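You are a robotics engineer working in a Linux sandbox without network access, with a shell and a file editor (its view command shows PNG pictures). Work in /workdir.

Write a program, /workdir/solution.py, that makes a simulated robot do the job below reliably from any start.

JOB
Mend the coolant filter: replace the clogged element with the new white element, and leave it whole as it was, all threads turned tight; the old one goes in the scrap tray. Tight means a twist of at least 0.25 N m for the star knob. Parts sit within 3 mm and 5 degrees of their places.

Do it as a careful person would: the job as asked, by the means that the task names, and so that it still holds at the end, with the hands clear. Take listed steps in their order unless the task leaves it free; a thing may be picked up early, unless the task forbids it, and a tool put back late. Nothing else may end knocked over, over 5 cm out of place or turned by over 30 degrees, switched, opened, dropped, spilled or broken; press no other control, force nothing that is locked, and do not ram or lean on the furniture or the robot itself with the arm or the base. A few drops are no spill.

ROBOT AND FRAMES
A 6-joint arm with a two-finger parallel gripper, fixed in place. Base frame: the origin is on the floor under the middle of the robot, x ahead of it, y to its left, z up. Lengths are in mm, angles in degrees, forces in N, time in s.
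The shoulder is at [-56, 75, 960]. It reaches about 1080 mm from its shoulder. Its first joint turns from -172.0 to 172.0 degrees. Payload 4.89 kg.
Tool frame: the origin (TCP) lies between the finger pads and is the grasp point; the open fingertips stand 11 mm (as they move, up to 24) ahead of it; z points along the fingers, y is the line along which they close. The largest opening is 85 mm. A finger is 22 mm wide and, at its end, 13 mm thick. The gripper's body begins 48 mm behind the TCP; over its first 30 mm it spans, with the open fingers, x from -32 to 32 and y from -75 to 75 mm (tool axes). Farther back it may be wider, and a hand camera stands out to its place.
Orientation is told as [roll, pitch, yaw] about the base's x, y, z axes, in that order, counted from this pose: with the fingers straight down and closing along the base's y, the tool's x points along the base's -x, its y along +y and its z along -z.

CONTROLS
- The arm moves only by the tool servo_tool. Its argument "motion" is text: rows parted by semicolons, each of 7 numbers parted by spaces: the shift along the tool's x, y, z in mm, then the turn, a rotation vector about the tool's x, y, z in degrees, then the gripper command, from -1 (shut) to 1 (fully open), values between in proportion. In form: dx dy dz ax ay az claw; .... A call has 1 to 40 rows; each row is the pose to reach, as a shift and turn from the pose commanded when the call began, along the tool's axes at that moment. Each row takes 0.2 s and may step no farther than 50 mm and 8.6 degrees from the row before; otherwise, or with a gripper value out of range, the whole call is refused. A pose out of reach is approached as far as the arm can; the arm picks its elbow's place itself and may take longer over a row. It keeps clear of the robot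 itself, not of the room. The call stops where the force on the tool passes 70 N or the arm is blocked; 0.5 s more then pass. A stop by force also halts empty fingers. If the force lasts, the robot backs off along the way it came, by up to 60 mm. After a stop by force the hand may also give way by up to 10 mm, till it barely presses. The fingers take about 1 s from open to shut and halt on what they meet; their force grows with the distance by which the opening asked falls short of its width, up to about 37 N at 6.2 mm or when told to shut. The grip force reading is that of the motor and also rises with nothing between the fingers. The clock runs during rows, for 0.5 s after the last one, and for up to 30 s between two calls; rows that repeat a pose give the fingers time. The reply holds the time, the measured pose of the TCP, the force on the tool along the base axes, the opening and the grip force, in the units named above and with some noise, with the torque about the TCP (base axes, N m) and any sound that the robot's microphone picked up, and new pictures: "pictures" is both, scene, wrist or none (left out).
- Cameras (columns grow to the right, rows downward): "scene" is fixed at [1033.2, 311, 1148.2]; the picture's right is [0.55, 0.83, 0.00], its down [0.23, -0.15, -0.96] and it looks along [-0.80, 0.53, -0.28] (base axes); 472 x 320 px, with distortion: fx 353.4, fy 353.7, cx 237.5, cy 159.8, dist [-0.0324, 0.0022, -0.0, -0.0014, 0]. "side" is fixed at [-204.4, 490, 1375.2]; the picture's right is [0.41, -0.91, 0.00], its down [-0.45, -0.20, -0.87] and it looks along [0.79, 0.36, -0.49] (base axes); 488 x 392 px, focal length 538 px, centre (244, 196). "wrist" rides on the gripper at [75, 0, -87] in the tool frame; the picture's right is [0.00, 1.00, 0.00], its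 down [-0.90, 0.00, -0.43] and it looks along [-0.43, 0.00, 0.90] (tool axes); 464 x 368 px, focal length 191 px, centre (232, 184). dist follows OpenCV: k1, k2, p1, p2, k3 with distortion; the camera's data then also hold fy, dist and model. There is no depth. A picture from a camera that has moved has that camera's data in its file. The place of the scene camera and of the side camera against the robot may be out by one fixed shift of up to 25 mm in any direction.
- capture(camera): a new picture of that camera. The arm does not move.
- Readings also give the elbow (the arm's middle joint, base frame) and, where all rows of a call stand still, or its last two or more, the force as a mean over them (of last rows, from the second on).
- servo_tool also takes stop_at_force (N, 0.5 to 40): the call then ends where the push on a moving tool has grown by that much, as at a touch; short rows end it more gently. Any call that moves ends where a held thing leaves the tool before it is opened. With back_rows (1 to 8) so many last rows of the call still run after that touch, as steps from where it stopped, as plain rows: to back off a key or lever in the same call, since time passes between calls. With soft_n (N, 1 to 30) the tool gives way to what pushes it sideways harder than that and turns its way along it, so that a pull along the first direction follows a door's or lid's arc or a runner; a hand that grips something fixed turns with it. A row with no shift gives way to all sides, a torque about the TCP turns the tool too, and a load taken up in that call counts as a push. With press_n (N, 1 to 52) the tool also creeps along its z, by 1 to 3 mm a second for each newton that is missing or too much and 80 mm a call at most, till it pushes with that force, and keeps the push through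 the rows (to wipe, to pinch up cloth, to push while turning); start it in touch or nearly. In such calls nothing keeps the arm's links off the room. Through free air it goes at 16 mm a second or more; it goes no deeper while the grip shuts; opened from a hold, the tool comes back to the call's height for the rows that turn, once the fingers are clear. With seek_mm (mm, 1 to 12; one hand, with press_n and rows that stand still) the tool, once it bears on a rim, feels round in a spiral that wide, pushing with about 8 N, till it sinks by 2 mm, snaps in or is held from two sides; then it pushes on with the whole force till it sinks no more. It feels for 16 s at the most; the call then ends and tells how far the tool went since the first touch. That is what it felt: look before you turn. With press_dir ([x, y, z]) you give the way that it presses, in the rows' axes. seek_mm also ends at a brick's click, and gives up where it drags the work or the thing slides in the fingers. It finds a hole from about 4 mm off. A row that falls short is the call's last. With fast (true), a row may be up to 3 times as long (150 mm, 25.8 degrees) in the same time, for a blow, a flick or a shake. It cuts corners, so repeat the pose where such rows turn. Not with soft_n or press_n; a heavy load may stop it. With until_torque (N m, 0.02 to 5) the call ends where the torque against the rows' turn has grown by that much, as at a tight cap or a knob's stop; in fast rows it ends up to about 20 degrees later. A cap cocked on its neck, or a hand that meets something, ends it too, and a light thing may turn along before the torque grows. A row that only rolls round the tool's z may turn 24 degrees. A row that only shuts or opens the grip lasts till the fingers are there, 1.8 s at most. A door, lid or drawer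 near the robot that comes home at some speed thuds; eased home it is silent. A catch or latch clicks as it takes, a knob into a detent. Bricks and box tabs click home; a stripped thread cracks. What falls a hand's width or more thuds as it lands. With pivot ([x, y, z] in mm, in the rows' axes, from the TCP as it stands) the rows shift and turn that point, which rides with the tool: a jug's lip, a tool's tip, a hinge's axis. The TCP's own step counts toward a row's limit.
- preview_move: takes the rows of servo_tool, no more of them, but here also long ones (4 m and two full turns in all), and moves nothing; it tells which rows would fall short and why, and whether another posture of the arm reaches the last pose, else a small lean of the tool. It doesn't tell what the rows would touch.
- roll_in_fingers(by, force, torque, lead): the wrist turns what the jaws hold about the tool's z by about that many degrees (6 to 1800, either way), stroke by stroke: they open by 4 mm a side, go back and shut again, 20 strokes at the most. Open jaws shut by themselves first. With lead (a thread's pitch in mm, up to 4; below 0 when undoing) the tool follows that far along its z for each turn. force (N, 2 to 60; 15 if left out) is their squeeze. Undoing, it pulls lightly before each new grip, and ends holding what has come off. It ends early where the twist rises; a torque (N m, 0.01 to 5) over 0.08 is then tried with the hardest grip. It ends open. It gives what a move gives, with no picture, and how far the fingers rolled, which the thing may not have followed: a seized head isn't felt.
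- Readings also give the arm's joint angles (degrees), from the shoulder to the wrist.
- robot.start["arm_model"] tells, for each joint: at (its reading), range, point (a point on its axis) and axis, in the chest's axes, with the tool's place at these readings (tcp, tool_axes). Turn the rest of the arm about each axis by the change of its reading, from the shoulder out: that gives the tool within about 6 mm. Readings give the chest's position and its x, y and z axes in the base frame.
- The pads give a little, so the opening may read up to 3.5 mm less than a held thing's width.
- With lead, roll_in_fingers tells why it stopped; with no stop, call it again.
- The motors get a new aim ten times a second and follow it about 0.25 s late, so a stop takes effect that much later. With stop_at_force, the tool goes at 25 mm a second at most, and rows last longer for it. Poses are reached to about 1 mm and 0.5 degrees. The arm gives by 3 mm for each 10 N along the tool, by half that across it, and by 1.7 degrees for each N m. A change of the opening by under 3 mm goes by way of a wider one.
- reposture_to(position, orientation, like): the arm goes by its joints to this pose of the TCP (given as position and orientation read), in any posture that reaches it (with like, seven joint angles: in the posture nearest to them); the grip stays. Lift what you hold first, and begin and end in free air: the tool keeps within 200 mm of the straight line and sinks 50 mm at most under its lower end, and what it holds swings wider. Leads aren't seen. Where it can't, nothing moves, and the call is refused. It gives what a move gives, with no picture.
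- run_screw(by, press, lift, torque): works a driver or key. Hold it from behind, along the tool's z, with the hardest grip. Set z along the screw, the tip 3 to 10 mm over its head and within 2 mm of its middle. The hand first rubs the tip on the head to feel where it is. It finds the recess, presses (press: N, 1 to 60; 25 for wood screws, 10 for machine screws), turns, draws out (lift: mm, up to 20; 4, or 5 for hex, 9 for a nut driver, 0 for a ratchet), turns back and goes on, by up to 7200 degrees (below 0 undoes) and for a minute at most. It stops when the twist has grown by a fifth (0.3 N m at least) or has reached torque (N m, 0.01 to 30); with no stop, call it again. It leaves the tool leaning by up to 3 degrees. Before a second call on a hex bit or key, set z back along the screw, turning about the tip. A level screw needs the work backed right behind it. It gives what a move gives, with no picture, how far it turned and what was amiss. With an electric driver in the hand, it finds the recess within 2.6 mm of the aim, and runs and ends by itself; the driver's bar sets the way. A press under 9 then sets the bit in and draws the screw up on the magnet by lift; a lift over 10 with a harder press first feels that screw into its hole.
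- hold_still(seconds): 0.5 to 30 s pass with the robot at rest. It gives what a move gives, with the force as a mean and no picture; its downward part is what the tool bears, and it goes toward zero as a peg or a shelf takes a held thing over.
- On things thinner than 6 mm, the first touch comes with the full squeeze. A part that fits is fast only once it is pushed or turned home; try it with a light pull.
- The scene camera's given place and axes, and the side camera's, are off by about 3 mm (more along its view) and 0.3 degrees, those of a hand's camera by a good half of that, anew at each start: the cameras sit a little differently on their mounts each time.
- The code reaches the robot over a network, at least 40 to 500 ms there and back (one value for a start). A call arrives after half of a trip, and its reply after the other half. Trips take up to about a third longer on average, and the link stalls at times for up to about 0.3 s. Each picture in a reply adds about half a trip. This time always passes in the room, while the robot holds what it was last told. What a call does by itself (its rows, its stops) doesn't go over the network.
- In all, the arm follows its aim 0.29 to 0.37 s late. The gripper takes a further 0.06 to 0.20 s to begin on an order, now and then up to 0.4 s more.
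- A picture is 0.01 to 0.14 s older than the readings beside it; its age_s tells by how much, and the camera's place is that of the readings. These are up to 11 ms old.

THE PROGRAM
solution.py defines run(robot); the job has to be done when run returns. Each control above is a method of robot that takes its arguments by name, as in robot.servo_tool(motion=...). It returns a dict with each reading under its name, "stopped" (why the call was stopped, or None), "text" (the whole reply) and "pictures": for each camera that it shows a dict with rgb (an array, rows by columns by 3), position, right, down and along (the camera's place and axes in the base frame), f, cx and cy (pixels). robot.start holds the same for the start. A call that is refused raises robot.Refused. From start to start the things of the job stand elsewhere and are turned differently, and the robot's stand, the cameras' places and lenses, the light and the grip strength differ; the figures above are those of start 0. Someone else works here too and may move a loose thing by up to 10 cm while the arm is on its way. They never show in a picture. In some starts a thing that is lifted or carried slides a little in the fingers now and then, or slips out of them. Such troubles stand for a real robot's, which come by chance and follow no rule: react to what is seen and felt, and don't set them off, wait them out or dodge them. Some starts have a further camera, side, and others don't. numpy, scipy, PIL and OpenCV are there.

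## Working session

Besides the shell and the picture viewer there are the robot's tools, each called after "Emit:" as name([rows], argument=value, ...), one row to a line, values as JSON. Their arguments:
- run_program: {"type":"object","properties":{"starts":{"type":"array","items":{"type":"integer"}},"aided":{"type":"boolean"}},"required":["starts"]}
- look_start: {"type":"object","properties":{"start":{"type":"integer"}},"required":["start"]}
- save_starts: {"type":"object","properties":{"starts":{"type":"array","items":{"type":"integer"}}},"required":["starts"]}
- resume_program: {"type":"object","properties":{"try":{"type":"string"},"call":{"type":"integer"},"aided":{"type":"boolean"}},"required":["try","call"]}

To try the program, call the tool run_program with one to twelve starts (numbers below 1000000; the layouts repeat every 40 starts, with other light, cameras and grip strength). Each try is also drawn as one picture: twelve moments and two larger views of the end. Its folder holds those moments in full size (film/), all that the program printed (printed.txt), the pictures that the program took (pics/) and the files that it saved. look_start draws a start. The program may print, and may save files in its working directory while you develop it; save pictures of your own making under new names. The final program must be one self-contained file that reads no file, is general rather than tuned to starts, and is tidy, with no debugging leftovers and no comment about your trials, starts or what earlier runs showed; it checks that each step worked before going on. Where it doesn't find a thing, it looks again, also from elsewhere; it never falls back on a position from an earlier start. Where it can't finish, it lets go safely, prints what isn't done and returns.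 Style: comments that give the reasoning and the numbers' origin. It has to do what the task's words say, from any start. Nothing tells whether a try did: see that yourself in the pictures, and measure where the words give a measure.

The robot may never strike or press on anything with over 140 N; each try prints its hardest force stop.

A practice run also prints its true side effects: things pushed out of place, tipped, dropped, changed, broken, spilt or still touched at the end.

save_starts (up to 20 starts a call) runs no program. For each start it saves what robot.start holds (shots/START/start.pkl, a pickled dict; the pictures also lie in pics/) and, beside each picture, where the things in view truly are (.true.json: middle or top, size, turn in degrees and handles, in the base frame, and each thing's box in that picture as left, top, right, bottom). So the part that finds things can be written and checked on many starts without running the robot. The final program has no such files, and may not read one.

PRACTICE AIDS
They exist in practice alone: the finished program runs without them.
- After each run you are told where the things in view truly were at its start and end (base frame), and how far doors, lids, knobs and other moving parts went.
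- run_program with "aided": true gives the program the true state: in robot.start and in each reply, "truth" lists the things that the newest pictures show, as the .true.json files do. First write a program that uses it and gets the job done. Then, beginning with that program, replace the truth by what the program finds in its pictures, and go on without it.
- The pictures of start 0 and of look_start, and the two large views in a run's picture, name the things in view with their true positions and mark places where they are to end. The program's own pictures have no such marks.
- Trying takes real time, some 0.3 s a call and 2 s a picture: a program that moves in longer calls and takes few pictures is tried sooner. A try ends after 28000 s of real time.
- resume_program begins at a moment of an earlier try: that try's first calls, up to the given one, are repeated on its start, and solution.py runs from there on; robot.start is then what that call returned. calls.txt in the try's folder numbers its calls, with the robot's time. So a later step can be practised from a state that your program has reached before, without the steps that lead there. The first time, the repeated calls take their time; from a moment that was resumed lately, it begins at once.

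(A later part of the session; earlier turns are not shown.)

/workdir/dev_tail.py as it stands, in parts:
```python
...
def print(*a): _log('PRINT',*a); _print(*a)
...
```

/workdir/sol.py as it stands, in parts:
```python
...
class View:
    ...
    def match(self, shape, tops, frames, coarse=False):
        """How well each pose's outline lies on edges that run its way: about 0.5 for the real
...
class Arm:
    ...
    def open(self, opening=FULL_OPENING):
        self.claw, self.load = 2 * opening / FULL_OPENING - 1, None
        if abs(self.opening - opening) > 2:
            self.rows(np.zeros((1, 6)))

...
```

```bash
cd /workdir && cat > lg3.py <<'EOF'
import sys,re
# brief: only decisions
L=open(f'runs/{sys.argv[1]}/log.txt').read().split('\n'); want=sys.argv[2]; n=0; lastT=None; out=[]
for l in L:
    m=re.match(r'(\d+) ',l)
    l=l.replace('np.float64','').replace('array','').replace('np.',''); l=re.sub(r' cpu \S+','',l); l=re.sub(r'Mz \S+ ','',l).replace('_run_code/','').replace('stand_up_collets/','')
    if m:
        n=int(m.group(1))
        if 'stopped' in l or 'take/shut' in l: out.append(l[:190])
    elif 'TRUTH' in l:
        t=' '.join(x for x in re.findall(r"\('[^)]*\)",l) if want in x)
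        if t and t!=lastT: out.append(f'  {n} T {t}'); lastT=t
    elif 'PRINT' in l and 'no pose' not in l: out.append(l[:120])
    elif ('find_anyhow' in l or 'posture' in l or 'parking' in l or ('> find ' in l and 'True' in l.split(',')[1])) and (want in l or 'parking' in l): out.append(f'  {n}'+l[3:175])
print('\n'.join(out[:int(sys.argv[3])]))
EOF
python lg3.py 036_start4 red 20; echo; python lg3.py 036_start2 red 24; echo; python lg3.py 036_start22 red 40
```

```text
  4 T ('red-ring', [175.0, 835.0, 760.0], 0)
  18> find ('red collet', True_, 280, ([174.3, 834.5, 780.2]), 'tilt', 0, '', 'spin', 0, False, 0.42)
PRINT KNOCKED [('red', [192.0, 837.0, 751.0], 83), ('yel', [415.0, 895.0, 760.0], 0)]
  24> find ('red collet', True_, 280, ([174.3, 834.5, 780.2]), 'tilt', 0, '', 'spin', 0, False, 0.42)
  26 T ('red-ring', [192.0, 837.0, 751.0], 83)
  30> find_anyhow ('red collet', True_, 1632, ([559.1, 770.7, 758.2]), 'foot', ([543.6, 758.3, 744.2]), 'tilt', 83, 39, 'spin', -44, [0.21, 0.22, 0.2])
  37> find_anyhow ('red collet', True_, 289, ([561.9, 736.1, 758.7]), 'foot', ([542.1, 735.7, 744.2]), 'tilt', 82, 1, 'spin', -81, [0.2, 0.14, 0.45])
  37> posture ('red collet', -55, -24, 'room', (-8.0))
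41 grip_fallen/take/move 102.9 [550.9, 735.9, 791.1] [-0.1, -24.1, 0.9] F [-0.1, 0.3, 0.5] w 46.3 ['stopped in row 2: the force on the tool changed by as much a']
PRINT The red collet: the open hand touched something; looking again.
  48> find_anyhow ('red collet', True_, 2261, ([452.5, 690.4, 753. ]), 'foot', ([432.6, 688.8, 740.2]), 'tilt', 86, 5, 'spin', -85, [0.42, 0.01, 0.34])
  55> find_anyhow ('red collet', True_, 289, ([447.5, 674. , 760. ]), 'foot', ([428.3, 674.5, 740.2]), 'tilt', 74, -2, 'spin', -90, [0.43, 0.05, 0.37])
  55> posture ('red collet', 118, 0, 'room', (-8.0))
59 grip_fallen/take/move 153.7 [441.4, 672.7, 791.4] [0.0, 0.1, 178.6] F [0.6, -0.1, 1.7] w 46.3 ['stopped in row 2: the force on the tool changed by as much a']
PRINT The red collet: the open hand touched something; looking again.
  67> find_anyhow ('red collet', True_, 2391, ([483.7, 635.3, 758.5]), 'foot', ([483.9, 655.1, 744.2]), 'tilt', 83, -91, 'spin', -92, [0.36, 0.22, 0.15])
  74> find_anyhow ('red collet', True_, 289, ([483.9, 635.5, 757.8]), 'foot', ([485.1, 655.3, 744.2]), 'tilt', 84, -94, 'spin', -111, [0.11, 0.38, 0.13])
  74> posture ('red collet', -150, 0, 'room', (-13.0))
77 grip_fallen/take/move 207.1 [485.3, 639.0, 791.4] [-0.1, 0.2, -93.3] F [-0.1, -0.3, 1.5] w 46.3 ['stopped in row 2: the force on the tool changed by as much a']
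PRINT The red collet: the open hand touched something; looking again.

  4 T ('red-ring', [275.0, 785.0, 760.0], 0)
  18> find ('red collet', True_, 280, ([275. , 783.4, 779.5]), 'tilt', 0, '', 'spin', 0, False, 0.42)
PRINT KNOCKED [('yel', [531.0, 716.0, 751.0], 83), ('red', [287.0, 772.0, 751.0], 83)]
  30> find ('red collet', True_, 280, ([275. , 783.4, 779.5]), 'tilt', 0, '', 'spin', 0, False, 0.42)
  32 T ('red-ring', [287.0, 772.0, 751.0], 83)
  34> find ('red collet', True_, 130, ([300. , 762.1, 779.6]), 'tilt', 1, '', 'spin', 0, False, 0.28)
  41> find_anyhow ('red collet', True_, 289, ([300.4, 757.1, 753.4]), 'foot', ([286.7, 771.4, 739.5]), 'tilt', 83, -46, 'spin', 37, [0.31, 0.27, 0.27])
  41> posture ('red collet', -119, 0, 'room', (70.1))
46 grip_fallen/take/shut 105.2 [296.8, 762.0, 765.6] [0.2, -0.4, -45.9] F [-0.17, -0.18, 0.04] w 23.4 
  48 T ('red-ring', [286.0, 771.0, 948.0], 83)
  48> parking_place (([359.9, 544.7, 739.5]), float32(50.0))
  48> posture ('red collet', 69, 0, 'room', (4.0))
  51 T ('red-ring', [362.0, 543.0, 951.0], 82)
53 set_down/place_top/move 122.2 [352.4, 556.3, 766.0] [0.2, -0.8, 131.0] F [0.6, 0.4, -1.8] w 23.4 ['stopped in row 2: the force on the tool changed by as much a']
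  54 T ('red-ring', [362.0, 545.0, 751.0], 83)
  64> find ('red collet', True_, 130, ([348.8, 555.9, 779.5]), 'tilt', 0, '', 'spin', -146, False, 0.27)
  71> find_anyhow ('red collet', True_, 289, ([348.5, 559.5, 753.6]), 'foot', ([363.2, 546.3, 739.5]), 'tilt', 83, 138, 'spin', -133, [0.27, 0.27, 0.26])
  71> posture ('red collet', 76, -8, 'room', (7.0))
76 grip_fallen/take/shut 177.0 [354.5, 554.4, 767.6] [0.1, -8.1, 138.0] F [-0.27, 0.03, 0.23] w 23.8 
  78 T ('red-ring', [361.0, 549.0, 950.0], 83)
  78> parking_place (([494.9, 544.7, 739.5]), float32(49.968994))
  78> posture ('red collet', 109, -8, 'room', (5.0))
  80 T ('red-ring', [495.0, 544.0, 951.0], 83)
82 set_down/place_top/move 189.4 [483.0, 548.7, 767.3] [0.2, -8.0, 161.5] F [-0.1, 0.3, -0.9] w 23.8 ['stopped in row 2: the force on the tool changed by as much a']

  4 T ('red-ring', [225.0, 885.0, 760.0], 0)
  18> find ('red collet', True_, 280, ([224.9, 886.2, 779. ]), 'tilt', 0, '', 'spin', 0, False, 0.41)
PRINT KNOCKED [('red', [221.0, 873.0, 751.0], 83), ('yel', [465.0, 945.0, 760.0], 0)]
  24> find ('red collet', True_, 280, ([224.9, 886.2, 779. ]), 'tilt', 0, '', 'spin', 0, False, 0.41)
  26 T ('red-ring', [221.0, 873.0, 751.0], 83)
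  26> find ('red collet', True_, 130, ([215.4, 851.7, 779. ]), 'tilt', 0, '', 'spin', 0, False, 0.33)
  33> find_anyhow ('red collet', True_, 289, ([215.3, 852.7, 753. ]), 'foot', ([221.3, 871.6, 739. ]), 'tilt', 83, -108, 'spin', -16, [0.32, 0.27, 0.35])
  33> posture ('red collet', -7, 0, 'room', (34.5))
38 grip_fallen/take/shut 98.4 [216.4, 857.2, 764.4] [0.1, 0.1, 71.9] F [-0.34, 0.2, -0.03] w 23.3 
  40 T ('red-ring', [222.0, 873.0, 951.0], 83)
  40> parking_place (([420. , 659.9, 739. ]), float32(64.93799))
  40> posture ('red collet', 91, 0, 'room', (10.8))
  42 T ('red-ring', [419.0, 662.0, 950.0], 79)
44 set_down/place_top/move 113.5 [433.4, 653.0, 766.5] [0.0, 0.0, 151.5] F [0.3, -0.1, -1.1] w 23.3 ['stopped in row 2: the force on the tool changed by as much a']
  45 T ('red-ring', [419.0, 661.0, 753.0], 83)
  50 T ('red-ring', [418.0, 661.0, 751.0], 83)
  52> find ('red collet', True_, 130, ([433. , 651.3, 779. ]), 'tilt', 0, '', 'spin', 63, False, 0.3)
  59> find_anyhow ('red collet', True_, 289, ([435.7, 652. , 753.3]), 'foot', ([418.7, 662.1, 739. ]), 'tilt', 83, -31, 'spin', 60, [0.23, 0.29, 0.28])
  59> posture ('red collet', 89, -8, 'room', (3.0))
64 grip_fallen/take/shut 166.2 [431.5, 655.1, 768.2] [0.0, -7.7, 149.6] F [0.14, -0.28, 0.25] w 23.3 
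  66 T ('red-ring', [419.0, 662.0, 950.0], 83)
  66> parking_place (([290. , 649.9, 739. ]), float32(54.922493))
  66> posture ('red collet', -91, -8, 'room', (16.6))
  69 T ('red-ring', [290.0, 650.0, 951.0], 82)
71 set_down/place_top/move 184.6 [276.6, 654.6, 768.4] [0.1, -7.3, -19.3] F [-0.4, 0.6, -0.1] w 23.3 ['stopped in row 2: the force on the tool changed by as much a']
  72 T ('red-ring', [291.0, 650.0, 752.0], 83)
  77 T ('red-ring', [290.0, 650.0, 751.0], 83)
  82> find ('red collet', True_, 130, ([274.3, 655.7, 779. ]), 'tilt', 0, '', 'spin', -109, False, 0.36)
  89> find_anyhow ('red collet', True_, 289, ([271.1, 656.9, 753.3]), 'foot', ([289.7, 650. , 739. ]), 'tilt', 83, 160, 'spin', -111, [0.31, 0.27, 0.27])
  89> posture ('red collet', 88, 0, 'room', (11.7))
94 grip_fallen/take/shut 246.6 [278.1, 655.1, 765.5] [0.0, -0.1, 159.4] F [-0.12, -0.22, -0.05] w 23.3 
95 lift/rise/move 249.4 [276.6, 655.9, 921.4] [0.0, -0.1, 159.4] F [-0.1, -0.3, 0.0] w 0.0 ['stopped in row 10: the held thing left the tool; the command']
PRINT The red collet: it slipped out of the fingers; looking again.
  99 T ('red-ring', [174.0, 689.0, 751.0], 83)
  101> find ('red collet', True_, 130, ([197.9, 680. , 779.1]), 'tilt', 0, '', 'spin', -111, False, 0.27)
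  108> find_anyhow ('red collet', True_, 285, ([192.3, 682.6, 753.3]), 'foot', ([172.9, 687.1, 739. ]), 'tilt', 83, -13, 'spin', -104, [0.24, 0.26, 0.24])
  108> posture ('red collet', 88, -16, 'room', (-22.7))
113 grip_fallen/take/move 296.5 [192.0, 683.6, 810.7] [-0.5, -16.1, 166.8] F [0.9, 0.3, 4.8] w 50.2 ['stopped in row 1: the force on the tool changed by as much a']
PRINT The red collet: the open hand touched something; looking again.
  118> find ('red collet', True_, 130, ([189.6, 683.5, 779.3]), 'tilt', 1, -38, 'spin', -104, False, 0.31)
```

```bash
cd /workdir; ls -la | head -100; cmp solution.py sol_v6.py && echo same; wc -l solution.py sol.py
```

```text
total 920
drwxr-xr-x   7 agent agent   4096 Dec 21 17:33 .
drwxr-xr-x  22 root  root    4096 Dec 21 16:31 ..
-rw-r--r--   1 agent agent   9975 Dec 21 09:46 aided1.py
-rw-r--r--   1 agent agent   1063 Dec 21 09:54 an1.py
-rw-r--r--   1 agent agent   3280 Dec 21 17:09 dev_tail.py
-rw-r--r--   1 agent agent    894 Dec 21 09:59 ds.py
-rw-r--r--   1 agent agent    860 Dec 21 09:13 ex1.py
-rw-r--r--   1 agent agent   1122 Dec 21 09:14 ex2.py
-rw-r--r--   1 agent agent    577 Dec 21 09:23 ex3.py
-rw-r--r--   1 agent agent   1504 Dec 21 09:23 ex4.py
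-rw-r--r--   1 agent agent    576 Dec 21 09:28 ex5.py
-rw-r--r--   1 agent agent   1601 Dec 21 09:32 ex6.py
-rw-r--r--   1 agent agent   1133 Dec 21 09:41 ex7.py
-rw-r--r--   1 agent agent   5359 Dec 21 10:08 ex8.py
-rw-r--r--   1 agent agent    577 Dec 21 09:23 exh.py
-rw-r--r--   1 agent agent   1555 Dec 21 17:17 exp_collet.py
-rw-r--r--   1 agent agent   1830 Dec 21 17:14 exp_collet_data.py
-rw-r--r--   1 agent agent   1797 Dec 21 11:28 exp_drop.py
-rw-r--r--   1 agent agent    672 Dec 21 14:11 exp_resume.py
-rw-r--r--   1 agent agent   1319 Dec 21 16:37 exp_slip.py
-rw-r--r--   1 agent agent   3647 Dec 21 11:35 fallen.pkl
-rw-r--r--   1 agent agent    746 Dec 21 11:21 lg.py
-rw-r--r--   1 agent agent    888 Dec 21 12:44 lg2.py
-rw-r--r--   1 agent agent    910 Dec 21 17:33 lg3.py
-rw-r--r--   1 agent agent   1639 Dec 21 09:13 lib0.py
-rw-r--r--   1 agent agent    702 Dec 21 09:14 mont.py
-rw-r--r--   1 agent agent   1057 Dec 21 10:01 mounts.pkl
-rw-r--r--   1 agent agent   1246 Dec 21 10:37 ov.py
drwxr-xr-x   2 agent agent   4096 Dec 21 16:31 pics
-rw-r--r--   1 agent agent    432 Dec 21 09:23 pk.py
drwxr-xr-x 238 agent agent  12288 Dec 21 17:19 runs
drwxr-xr-x  42 agent agent   4096 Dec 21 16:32 shots
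-rw-r--r--   1 agent agent    426 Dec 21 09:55 sm.py
-rw-r--r--   1 agent agent  64151 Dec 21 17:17 sol.py
-rw-r--r--   1 agent agent  48202 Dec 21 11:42 sol_v1.py
-rw-r--r--   1 agent agent  55316 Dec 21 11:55 sol_v2.py
-rw-r--r--   1 agent agent  57982 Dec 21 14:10 sol_v3.py
-rw-r--r--   1 agent agent  59296 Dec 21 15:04 sol_v4.py
-rw-r--r--   1 agent agent  61105 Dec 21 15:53 sol_v5.py
-rw-r--r--   1 agent agent  62374 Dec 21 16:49 sol_v6.py
-rw-r--r--   1 agent agent  62374 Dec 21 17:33 solution.py
-rw-r--r--   1 agent agent   1431 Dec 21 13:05 st1.py
drwxr-xr-x   3 agent agent   4096 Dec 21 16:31 start0
-rw-r--r--   1 agent agent    586 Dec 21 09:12 summ.py
-rw-r--r--   1 agent agent   1001 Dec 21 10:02 t1.py
-rw-r--r--   1 agent agent    528 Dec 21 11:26 t10.py
-rw-r--r--   1 agent agent    905 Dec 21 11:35 t11.py
-rw-r--r--   1 agent agent    874 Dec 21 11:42 t12.py
-rw-r--r--   1 agent agent    464 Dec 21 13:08 t13.py
-rw-r--r--   1 agent agent   1365 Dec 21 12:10 t14.py
-rw-r--r--   1 agent agent   1544 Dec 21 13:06 t15.py
-rw-r--r--   1 agent agent   1596 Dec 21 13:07 t16.py
-rw-r--r--   1 agent agent   1357 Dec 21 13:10 t17.py
-rw-r--r--   1 agent agent    548 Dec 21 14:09 t18.py
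-rw-r--r--   1 agent agent    796 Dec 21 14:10 t19.py
-rw-r--r--   1 agent agent   2033 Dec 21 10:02 t2.py
-rw-r--r--   1 agent agent    557 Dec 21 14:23 t20.py
-rw-r--r--   1 agent agent    621 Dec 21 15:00 t21.py
-rw-r--r--   1 agent agent   1930 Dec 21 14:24 t22.py
-rw-r--r--   1 agent agent   1439 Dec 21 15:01 t23.py
-rw-r--r--   1 agent agent   2558 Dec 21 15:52 t24.py
-rw-r--r--   1 agent agent    789 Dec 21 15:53 t25.py
-rw-r--r--   1 agent agent    437 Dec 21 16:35 t26.py
-rw-r--r--   1 agent agent    936 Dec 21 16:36 t27.py
-rw-r--r--   1 agent agent   2001 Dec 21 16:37 t28.py
-rw-r--r--   1 agent agent   1863 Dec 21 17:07 t29.py
-rw-r--r--   1 agent agent   1526 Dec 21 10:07 t3.py
-rw-r--r--   1 agent agent   1524 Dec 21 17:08 t30.py
-rw-r--r--   1 agent agent  29846 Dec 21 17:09 t31.pkl
-rw-r--r--   1 agent agent   2331 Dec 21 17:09 t31.py
-rw-r--r--   1 agent agent   2155 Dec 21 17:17 t32.py
-rw-r--r--   1 agent agent   2044 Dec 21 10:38 t4.py
-rw-r--r--   1 agent agent    728 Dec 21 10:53 t5.py
-rw-r--r--   1 agent agent   1126 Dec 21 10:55 t6.py
-rw-r--r--   1 agent agent    827 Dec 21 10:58 t7.py
-rw-r--r--   1 agent agent    312 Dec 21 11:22 t8.py
-rw-r--r--   1 agent agent 107135 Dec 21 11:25 t9.pkl
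-rw-r--r--   1 agent agent   1418 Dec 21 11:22 t9.py
drwxr-xr-x   2 agent agent   4096 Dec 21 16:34 v
-rw-r--r--   1 agent agent   5833 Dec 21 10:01 vis.py
same
  1222 solution.py
  1251 sol.py
  2473 total
```

```bash
cd /workdir; sed -n 1,420p solution.py
```

```text
"""Replace the coolant filter's clogged element, guided by the wrist camera and by touch.

Knob and canister come off and are parked on bare bench, the clogged element goes into the
scrap tray, and then the white element, the canister and the knob go on, as the leaflet shows.
Every part is looked for anew right before it is gripped, and again after it is let go.
Lengths are in mm, angles in degrees, forces in N, twists in N m.
"""
from contextlib import suppress
from dataclasses import dataclass, field

import cv2
import numpy as np
from scipy.optimize import minimize
from scipy.spatial.transform import Rotation

EAST, NORTH, UP = np.eye(3)
FLAT = np.array([1., 1., 0.])

# The hand, from the robot's description (tool frame).
CAMERA = np.array([75., 0., -87.])
FULL_OPENING = 85.
FINGER_REACH = 24.

# The filter's dimensions. Heights count from the bench, whose own height is measured.
USUAL_BENCH = 740.      # height of a work bench; only aims the first looks
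ROD_TOP = 144.
BLOCK_RADIUS = 62.      # the blue block with its plate and ports
LOW_THINGS = 45.        # block, tray, collets and tubes are all lower than this
PITCH = 1.25            # M8 thread, right-handed
TRAY_SIZE = np.array([120., 140.])
TRAY_RIM, TRAY_FLOOR = 30., 4.

TRAVEL = 205.           # TCP height at which empty fingers clear the knob by 20 mm
CARRY = ROD_TOP + 30    # a carried part's foot; it still clears the rod after a slide
HOVER = 36.             # TCP over a part for the last look: fingertips 12 mm above it
STROKE = 240.           # a multiple of the lobes' 60 degrees that the last joint can turn
TIGHT = 0.33            # the 0.25 N m asked for, and a third more for the reading's noise
LEANS = [0, -8, -16, -24, -32]      # tipping the fingers outward adds reach
MOST_LEAN = 45.         # with more, the camera or the wrist would touch the bench
ATTEMPTS = 10


class Mishap(Exception):
    """Something went wrong that another look and another attempt may mend."""


class Stuck(Exception):
    """The job cannot be finished."""


# ---------------------------------------------------------------- geometry

def turn(vector):
    return Rotation.from_rotvec(np.asarray(vector, float), degrees=True).as_matrix()


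def rotation_vector(matrix):
    return Rotation.from_matrix(matrix).as_rotvec(degrees=True)


def hand(yaw, lean=0.):
    """Tool axes with the fingers down. Where yaw is the bearing from the robot, the camera is on
    the robot's side, and a lean below zero tips the fingers outward, which adds reach."""
    return turn(UP * yaw) @ np.diag([-1., 1., -1.]) @ turn(NORTH * lean)


def heading(vector):
    return np.degrees(np.arctan2(vector[1], vector[0]))


def yaw_of(tool):
    return heading(np.cross(tool[:, 1], UP))


def any_yaw(preferred):
    return preferred + np.arange(0, 360, 15)


def wrap(angle, period=360.):
    return (angle + period / 2) % period - period / 2


def unit(vectors):
    return vectors / (np.linalg.norm(vectors, axis=-1, keepdims=True) + 1e-9)


def apart(a, b):
    """Distance as seen from above."""
    return np.linalg.norm((a - b)[..., :2], axis=-1)


def at_height(point, z):
    return np.array([point[0], point[1], z])


def circle(radius, count):
    angles = np.arange(count) * 2 * np.pi / count
    return radius * np.c_[np.cos(angles), np.sin(angles), np.zeros(count)]


def square(middle, reach, step):
    """A level grid of points, rows by columns by 3; x grows with the column, y with the row."""
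    offsets = np.arange(-reach, reach + 1, step)
    return middle + offsets[None, :, None] * EAST + offsets[:, None, None] * NORTH


def batches(items):
    return [items[first:first + 1000] for first in range(0, len(items), 1000)]


def climb(score, start, steps):
    """The nearest maximum of score, and its value."""
    simplex = start + np.vstack([np.zeros(len(steps)), np.diag(steps)])
    best = minimize(lambda x: -score(x), start, method='Nelder-Mead',
                    options=dict(initial_simplex=simplex, xatol=0.05, fatol=1e-3))
    return best.x, -best.fun


# ---------------------------------------------------------------- seeing

class Shape:
    """A turned part's edges, from its profile (radius, z), with the origin amid its top face."""

    def __init__(self, profile, holes=(), lobes=0., count=36):
        profile = np.array(profile, float)
        self.radius, self.length, self.lobes = profile[:, 0].max(), -profile[-1, 1], lobes
        # Each ring of edge points lies between two faces, given by normals (outward, upward).
        faces = [(0, 1)] + [(-dz, dr) for dr, dz in np.diff(profile, axis=0)] + [(0, -1)]
        rings = [(r, z, faces[i:i + 2], count) for i, (r, z) in enumerate(profile)]
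        rings += [(r, z, [faces[0 if z == 0 else -1]] * 2, count // 3) for r, z in holes]
        edges = []
        for r, z, between, n in rings:
            out, phase = circle(1, n), np.arange(n)[:, None] * 12 * np.pi / n
            radius = r + lobes * np.cos(phase)
            tangent = unit(np.cross(UP, out) * radius - out * 6 * lobes * np.sin(phase))
            normals = [np.cross(tangent, UP) * outward + UP * up for outward, up in between]
            edges.append([out * radius + UP * z, tangent, *normals])
        self.points, self.tangents, *self.normals = np.concatenate(edges, axis=1)

    def outline(self, eyes):
        """Edge points, their tangents and whether they show, for each eye in the part's frame."""
        sight = eyes[:, None] - self.points
        above, below = ((sight * normal).sum(-1) > 0 for normal in self.normals)
        points, tangents = (np.broadcast_to(a, sight.shape) for a in (self.points, self.tangents))
        if self.lobes:      # the knob is black all over, so only its silhouette shows
            return points, tangents, above ^ below
        # A cylinder adds the two lines along which the sight grazes its side.
        graze = np.arccos(self.radius / np.maximum(apart(eyes, 0), self.radius))[:, None]
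        angles = np.arctan2(eyes[:, 1:2], eyes[:, :1]) + graze * np.repeat([-1, 1], 6)
        z = np.broadcast_to(-self.length * np.tile(np.linspace(0.25, 0.95, 6), 2), angles.shape)
        sides = np.dstack([self.radius * np.cos(angles), self.radius * np.sin(angles), z])
        return (np.hstack([points, sides]), np.hstack([tangents, np.zeros_like(sides) + UP]),
                np.hstack([above | below, np.broadcast_to(graze > 0.6, angles.shape)]))


class View:
    """A picture with its camera. A wrist picture also knows what the hand itself hides."""

    def __init__(self, picture, arm=None):
        self.rgb = np.float32(picture['rgb'])
        self.axes = np.array([picture[key] for key in ('right', 'down', 'along')], float)
        self.eye = np.array(picture['position'], float)
        self.focal = np.array([picture['f'], picture.get('fy', picture['f'])])
        self.middle = np.array([picture['cx'], picture['cy']]) - 0.5
        # Ratios of the colours (warmth, greenness) don't change with shade or exposure; the
        # third layer is the lightness. The 8 grey levels keep grain in the dark from counting.
        soft = cv2.GaussianBlur(self.rgb, (0, 0), 1.0)
        red, green, blue = np.moveaxis(np.log(soft + 8), -1, 0)
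        self.tint = np.dstack([red - blue, green - (red + blue) / 2, (red + green + blue) / 3])
        self.red = (red - green > 0.55) & (green - blue < 0.3)
        self.glare = soft.max(-1) > 250
        self.clear = np.ones(self.red.shape, np.float32)
        if arm is not None:
            self.tcp, self.tool = arm.tcp, arm.tool
            self._hide_hand(arm.opening)
            self.eye = self.eye + arm.tool @ arm.mount
            self.edges = [self._edge_tensor(blur) for blur in (0.7, 1.5)]

    def _hide_hand(self, opening):
        rows, columns = np.indices(self.clear.shape)
        rays = self.ray(np.dstack([columns, rows])) @ self.tool
        for x in (13, 0, -13):      # a finger is 22 mm wide; the hand's body begins at z = -48
            hit = CAMERA + rays * (x - CAMERA[0]) / np.minimum(rays[..., :1], -1e-6)
            outward, back = abs(hit[..., 1]) - opening / 2, FINGER_REACH + 2 - hit[..., 2]
            self.clear[(back > 0) & (-2 < outward) & (outward < 20 + back) | (hit[..., 2] < -48)] = 0

    def _edge_tensor(self, blur):
        """Gradient products over all colours: the canister differs from the bench mostly in hue."""
        soft = cv2.GaussianBlur(self.rgb, (0, 0), blur)
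        gx, gy = (cv2.Scharr(soft, -1, *order) * (blur / 32) for order in ((1, 0), (0, 1)))
        return np.dstack([(gx * gx).mean(-1), (2 * gx * gy).mean(-1), (gy * gy).mean(-1), self.clear])

    def ray(self, pixels):
        flat = (pixels - self.middle) / self.focal
        return unit(np.concatenate([flat, np.ones_like(flat[..., :1])], -1) @ self.axes)

    def project(self, points):
        local = (points - self.eye) @ self.axes.T
        return local[..., :2] / np.maximum(local[..., 2:], 1) * self.focal + self.middle

    def sample(self, layer, points):
        """A picture layer at a 2-D array of points in the room; zero outside the picture."""
        return cv2.remap(np.float32(layer), np.float32(self.project(points)), None, cv2.INTER_LINEAR)

    def match(self, shape, tops, frames, coarse=False):
        """How well each pose's outline lies on edges that run its way: about 0.5 for the real
        part, under 0.3 for clutter. Contrast saturates, so that one strong edge cannot win."""
        frames = np.broadcast_to(frames, (len(tops), 3, 3))
        points, tangents, shown = shape.outline(np.einsum('hi,hij->hj', self.eye - tops, frames))
        back = frames.transpose(0, 2, 1)
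        points = tops[:, None] + points @ back
        tx, ty = np.moveaxis(unit(self.project(points + tangents @ back) - self.project(points)), -1, 0)
        xx, xy, yy, clear = np.moveaxis(self.sample(self.edges[coarse], points), -1, 0)
        energy = xx * tx * tx + xy * tx * ty + yy * ty * ty
        across, along = np.sqrt(abs(xx + yy - energy)), np.sqrt(abs(energy))
        weight = shown * clear
        fit = (across - along) / (across + along + 6) * weight
        return fit.sum(1) / np.maximum(weight.sum(1), 0.6 * shown.sum(1) + 1e-6)

    def hide(self, shape, top, frame):
        """Mark what a held part covers as unseen."""
        rim = circle(shape.radius + 5, 16)
        corners = self.project(top + np.vstack([rim, rim - UP * (shape.length + 5)]) @ frame.T)
        cv2.fillConvexPoly(self.clear, cv2.convexHull(np.int32(corners)), 0)

    def red_patches(self, z):
        """(area, place) of each red patch, taken to lie at height z."""
        _, _, stats, middles = cv2.connectedComponentsWithStats(np.uint8(self.red))
        patches = []
        for pixels, ray in zip(stats[1:, cv2.CC_STAT_AREA], self.ray(middles[1:])):
            if ray[2] < 0:
                distance = (z - self.eye[2]) / ray[2]
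                patches.append((pixels * distance ** 2 / self.focal.prod(), self.eye + ray * distance))
        return patches

    def usual_tint(self, points):
        """The most common tint among these points; the median, drawn into the densest cluster."""
        tints = self.sample(self.tint, points)[self.sample(self.clear, points) > 0.99]
        usual = np.median(tints, axis=0)
        for share in (0.7, 0.5, 0.4, 0.3, 0.3):
            distance = np.linalg.norm((tints - usual) * [1, 1, 0.2], axis=1)
            usual = tints[distance <= np.quantile(distance, share)].mean(0)
        return usual


def joint_match(views, *poses):
    return np.mean([view.match(*poses) for view in views], axis=0)


@dataclass(eq=False)
class Part:
    name: str
    shape: Shape
    height: float
    width: float        # between the pads
    seat: float         # height of its top when fitted
    depth: float        # of the TCP under its top when gripped
    rests: tuple        # the tilts at which it can lie
    tints: tuple        # least and most warmth, greenness and lightness of its top over the bench's
    least_match: float = 0.3
    top: np.ndarray = None
    frame: np.ndarray = field(default_factory=lambda: np.eye(3))
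    on_rod: bool = True
    upset: bool = False     # it was dropped or lost, so it may lie anyhow

    @property
    def opening(self):
        return min(self.width + 22, FULL_OPENING)

    @property
    def tilt(self):
        return np.degrees(np.arccos(self.frame[2, 2].clip(-1, 1)))

    @property
    def upright(self):
        return self.tilt < 20

    @property
    def spin(self):
        return heading(self.frame[:, 0])

    @property
    def foot(self):
        """The spot under its middle, on whatever it rests."""
        return self.top - self.resting(self.frame)

    def hull(self, frame):
        """Its outermost points, from its top; the two small rings stand for the knob's hub."""
        hub = circle(9.5, 12)
        return np.vstack([self.shape.points, hub, hub - UP * self.height]) @ frame.T

    def resting(self, frame):
        """Where its top is, from its foot, when it is turned so."""
        return frame[:, 2] * FLAT * self.shape.length / 2 - UP * self.hull(frame)[:, 2].min()

    def column(self):
        """The top and the radius of an upright cylinder that holds it."""
        points = self.top + self.hull(self.frame)
        return at_height(self.foot, points[:, 2].max()), apart(points, self.foot).max()

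    def frames(self, tilt):
        """The ways it can be turned at this tilt, in steps that the outline fit can bridge."""
        spins = np.arange(0, 60, 12) if self.shape.lobes else [self.spin]
        headings = any_yaw(0) if tilt % 180 else [0]
        return np.array([turn(turn(UP * toward) @ NORTH * tilt) @ turn(UP * spin)
                         for toward in headings for spin in spins])

    def adopt(self, options, least):
        """Take the best of these (match, top, frame, on_rod) as its pose, if that is good enough."""
        match, *pose = max(options, key=lambda option: option[0], default=[0])
        if match > least:
            self.top, self.frame, self.on_rod = pose
        return match > least


def make_parts():
    """Knob, canister, clogged and white element. Grey things are 0.15 warmer than the bluish
    bench, brown ones 0.65. The grips leave the rod's tip 10 mm or more short of the palm, and the
    fingertips on the knob 5 mm over what it stands on. The knob lies on lobes and hub at 53 degrees."""
    star = Shape([(18.55, -1.7), (18.55, -12)], lobes=1.8, count=72)
    can = Shape([(23.8, 0), (27.8, -5.3), (27.8, -94)], holes=[(4.5, 0)])
    element = Shape([(19.5, 0), (19.9, -3.2), (19.9, -72)], holes=[(4.9, 0), (4.9, -72)])
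    black, metal = ([-0.15, -0.15, -3], [0.4, 0.15, -0.08]), ([-0.1, -0.15, -0.45], [0.4, 0.15, 0.9])
    brown, white = ([0.4, -0.15, -1.3], [1.1, 0.25, 0.1]), ([-0.1, -0.15, -0.2], [0.4, 0.15, 1.2])
    return (Part('star knob', star, 26, 38, 160, -1, (53, 90, 180), black, least_match=0.4),
            Part('canister', can, 94, 56, 134, 16, (90, 180), metal),
            Part('clogged element', element, 72, 40, 118, 11, (90,), brown),
            Part('white element', element, 72, 40, 118, 11, (90,), white, on_rod=False))


# ---------------------------------------------------------------- moving

class Arm:
    """The robot's calls, in base coordinates, with their stops turned into Mishaps."""

    def __init__(self, robot):
        self.robot = robot
        self.model = {key: np.array(value, float) for key, value in robot.start['arm_model'].items()}
        self.chest = np.array(robot.start['chest position'], float)
        self.chest_axes = np.array(robot.start['chest axes'], float).T
        self.foot = self.chest + self.chest_axes @ self.model['point'][0]
        self.mount = np.zeros(3)    # how far the wrist camera sits off its given place
        self.claw = 1.
        self.load = None            # width of what the fingers should be holding
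        self._read(robot.start)

    def _read(self, reply):
        self.tcp = np.array(reply['position'], float)
        self.tool = Rotation.from_euler('xyz', reply['orientation'], degrees=True).as_matrix() @ hand(0)
        self.joints = np.array(reply['joint angles'], float)
        self.opening = reply['grip_width']
        self.twist = abs(reply['moment'][2])

    def bearing(self, point):
        return heading(point - self.foot)

    def _forward(self, joints):
        axes, origin, lines = self.chest_axes, self.chest, []
        for change, point, axis in zip(joints - self.model['at'], self.model['point'], self.model['axis']):
            lines.append((axes @ axis, origin + axes @ point))
            step = turn(axis * change)
            origin, axes = origin + axes @ (point - step @ point), axes @ step
        tcp = origin + axes @ self.model['tcp']
        jacobian = np.array([np.r_[np.cross(axis, tcp - point), 200 * axis] for axis, point in lines]).T
        return tcp, axes @ self.model['tool_axes'].T, jacobian

    def solve(self, tcp, tool):
        """Joint angles for a pose in the present posture, or None if it is out of easy reach.
        A radian counts as 200 mm. The elbow stays 14 degrees short of straight."""
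        joints = self.joints.copy()
        joints[0] += wrap(self.bearing(tcp) - self.bearing(self.tcp))
        joints[3] = max(joints[3], 40)
        joints[6] = wrap(joints[0] - yaw_of(tool))
        for _ in range(30):
            now, axes, jacobian = self._forward(joints)
            error = np.r_[tcp - now, 200 * np.radians(rotation_vector(tool @ axes.T))]
            if np.linalg.norm(error) < 0.5:
                within = abs(joints - self.model['range'].mean(1)) <= np.ptp(self.model['range'], axis=1) / 2 - 5
                return joints if joints[3] > 14 and within[[0, 1, 4, 5, 6]].all() else None
            change = jacobian.T @ np.linalg.solve(jacobian @ jacobian.T + 100 * np.eye(6), error)
            joints += np.degrees(change).clip(-15, 15)
            joints[3] = max(joints[3], 8)
        return None

    def reaches(self, tcp, tool):
        return self.solve(tcp, tool) is not None

    def span(self, z):
        """How far from its foot the arm gets at height z with the fingers straight down."""
        yaw = self.bearing(self.tcp)
        start, outward = at_height(self.foot, z), turn(UP * yaw) @ EAST
        return next((far for far in range(1080, 0, -10) if self.reaches(start + outward * far, hand(yaw))), 0)

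    def rows(self, rows, **options):
        motion = ';'.join(' '.join(f'{value:.3f}' for value in (*row, self.claw)) for row in rows)
        reply = self.robot.servo_tool(motion=motion, **options)
        self._read(reply)
        stopped = reply['stopped'] or ''
        if self.load and (self.opening < self.load - 6 or 'left the tool' in stopped):
            self.load = None
            raise Mishap('it slipped out of the fingers')
        if 'passed its limit' in stopped or 'blocked' in stopped:
            raise Mishap('the hand ran into something')
        return reply

    def _way(self, tcp, swing, tip, step, bow=0.):
        """Poses from here to there, one row apart, on a line that bows so far toward the robot."""
        shift, inward = tcp - self.tcp, unit((self.foot - tcp) * FLAT)
        count = int(max((np.linalg.norm(shift) + np.pi * bow) / step, (abs(swing) + np.linalg.norm(tip)) / 8.3)) + 1
        return [(self.tcp + shift * share + inward * bow * np.sin(np.pi * share),
                 turn(UP * swing * share) @ self.tool @ turn(tip * share)) for share in np.arange(count + 1) / count]

    def move(self, tcp, tool=None, step=40., touch=None):
        """Go straight to a pose; with touch, stop at that force. True if it stopped early."""
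        tool = self.tool if tool is None else tool
        joints = self.solve(tcp, tool)
        if joints is None:
            raise Mishap('a pose is out of reach')
        # Swing the way round that keeps the last joint within its range.
        swing = wrap(yaw_of(tool) - yaw_of(self.tool))
```

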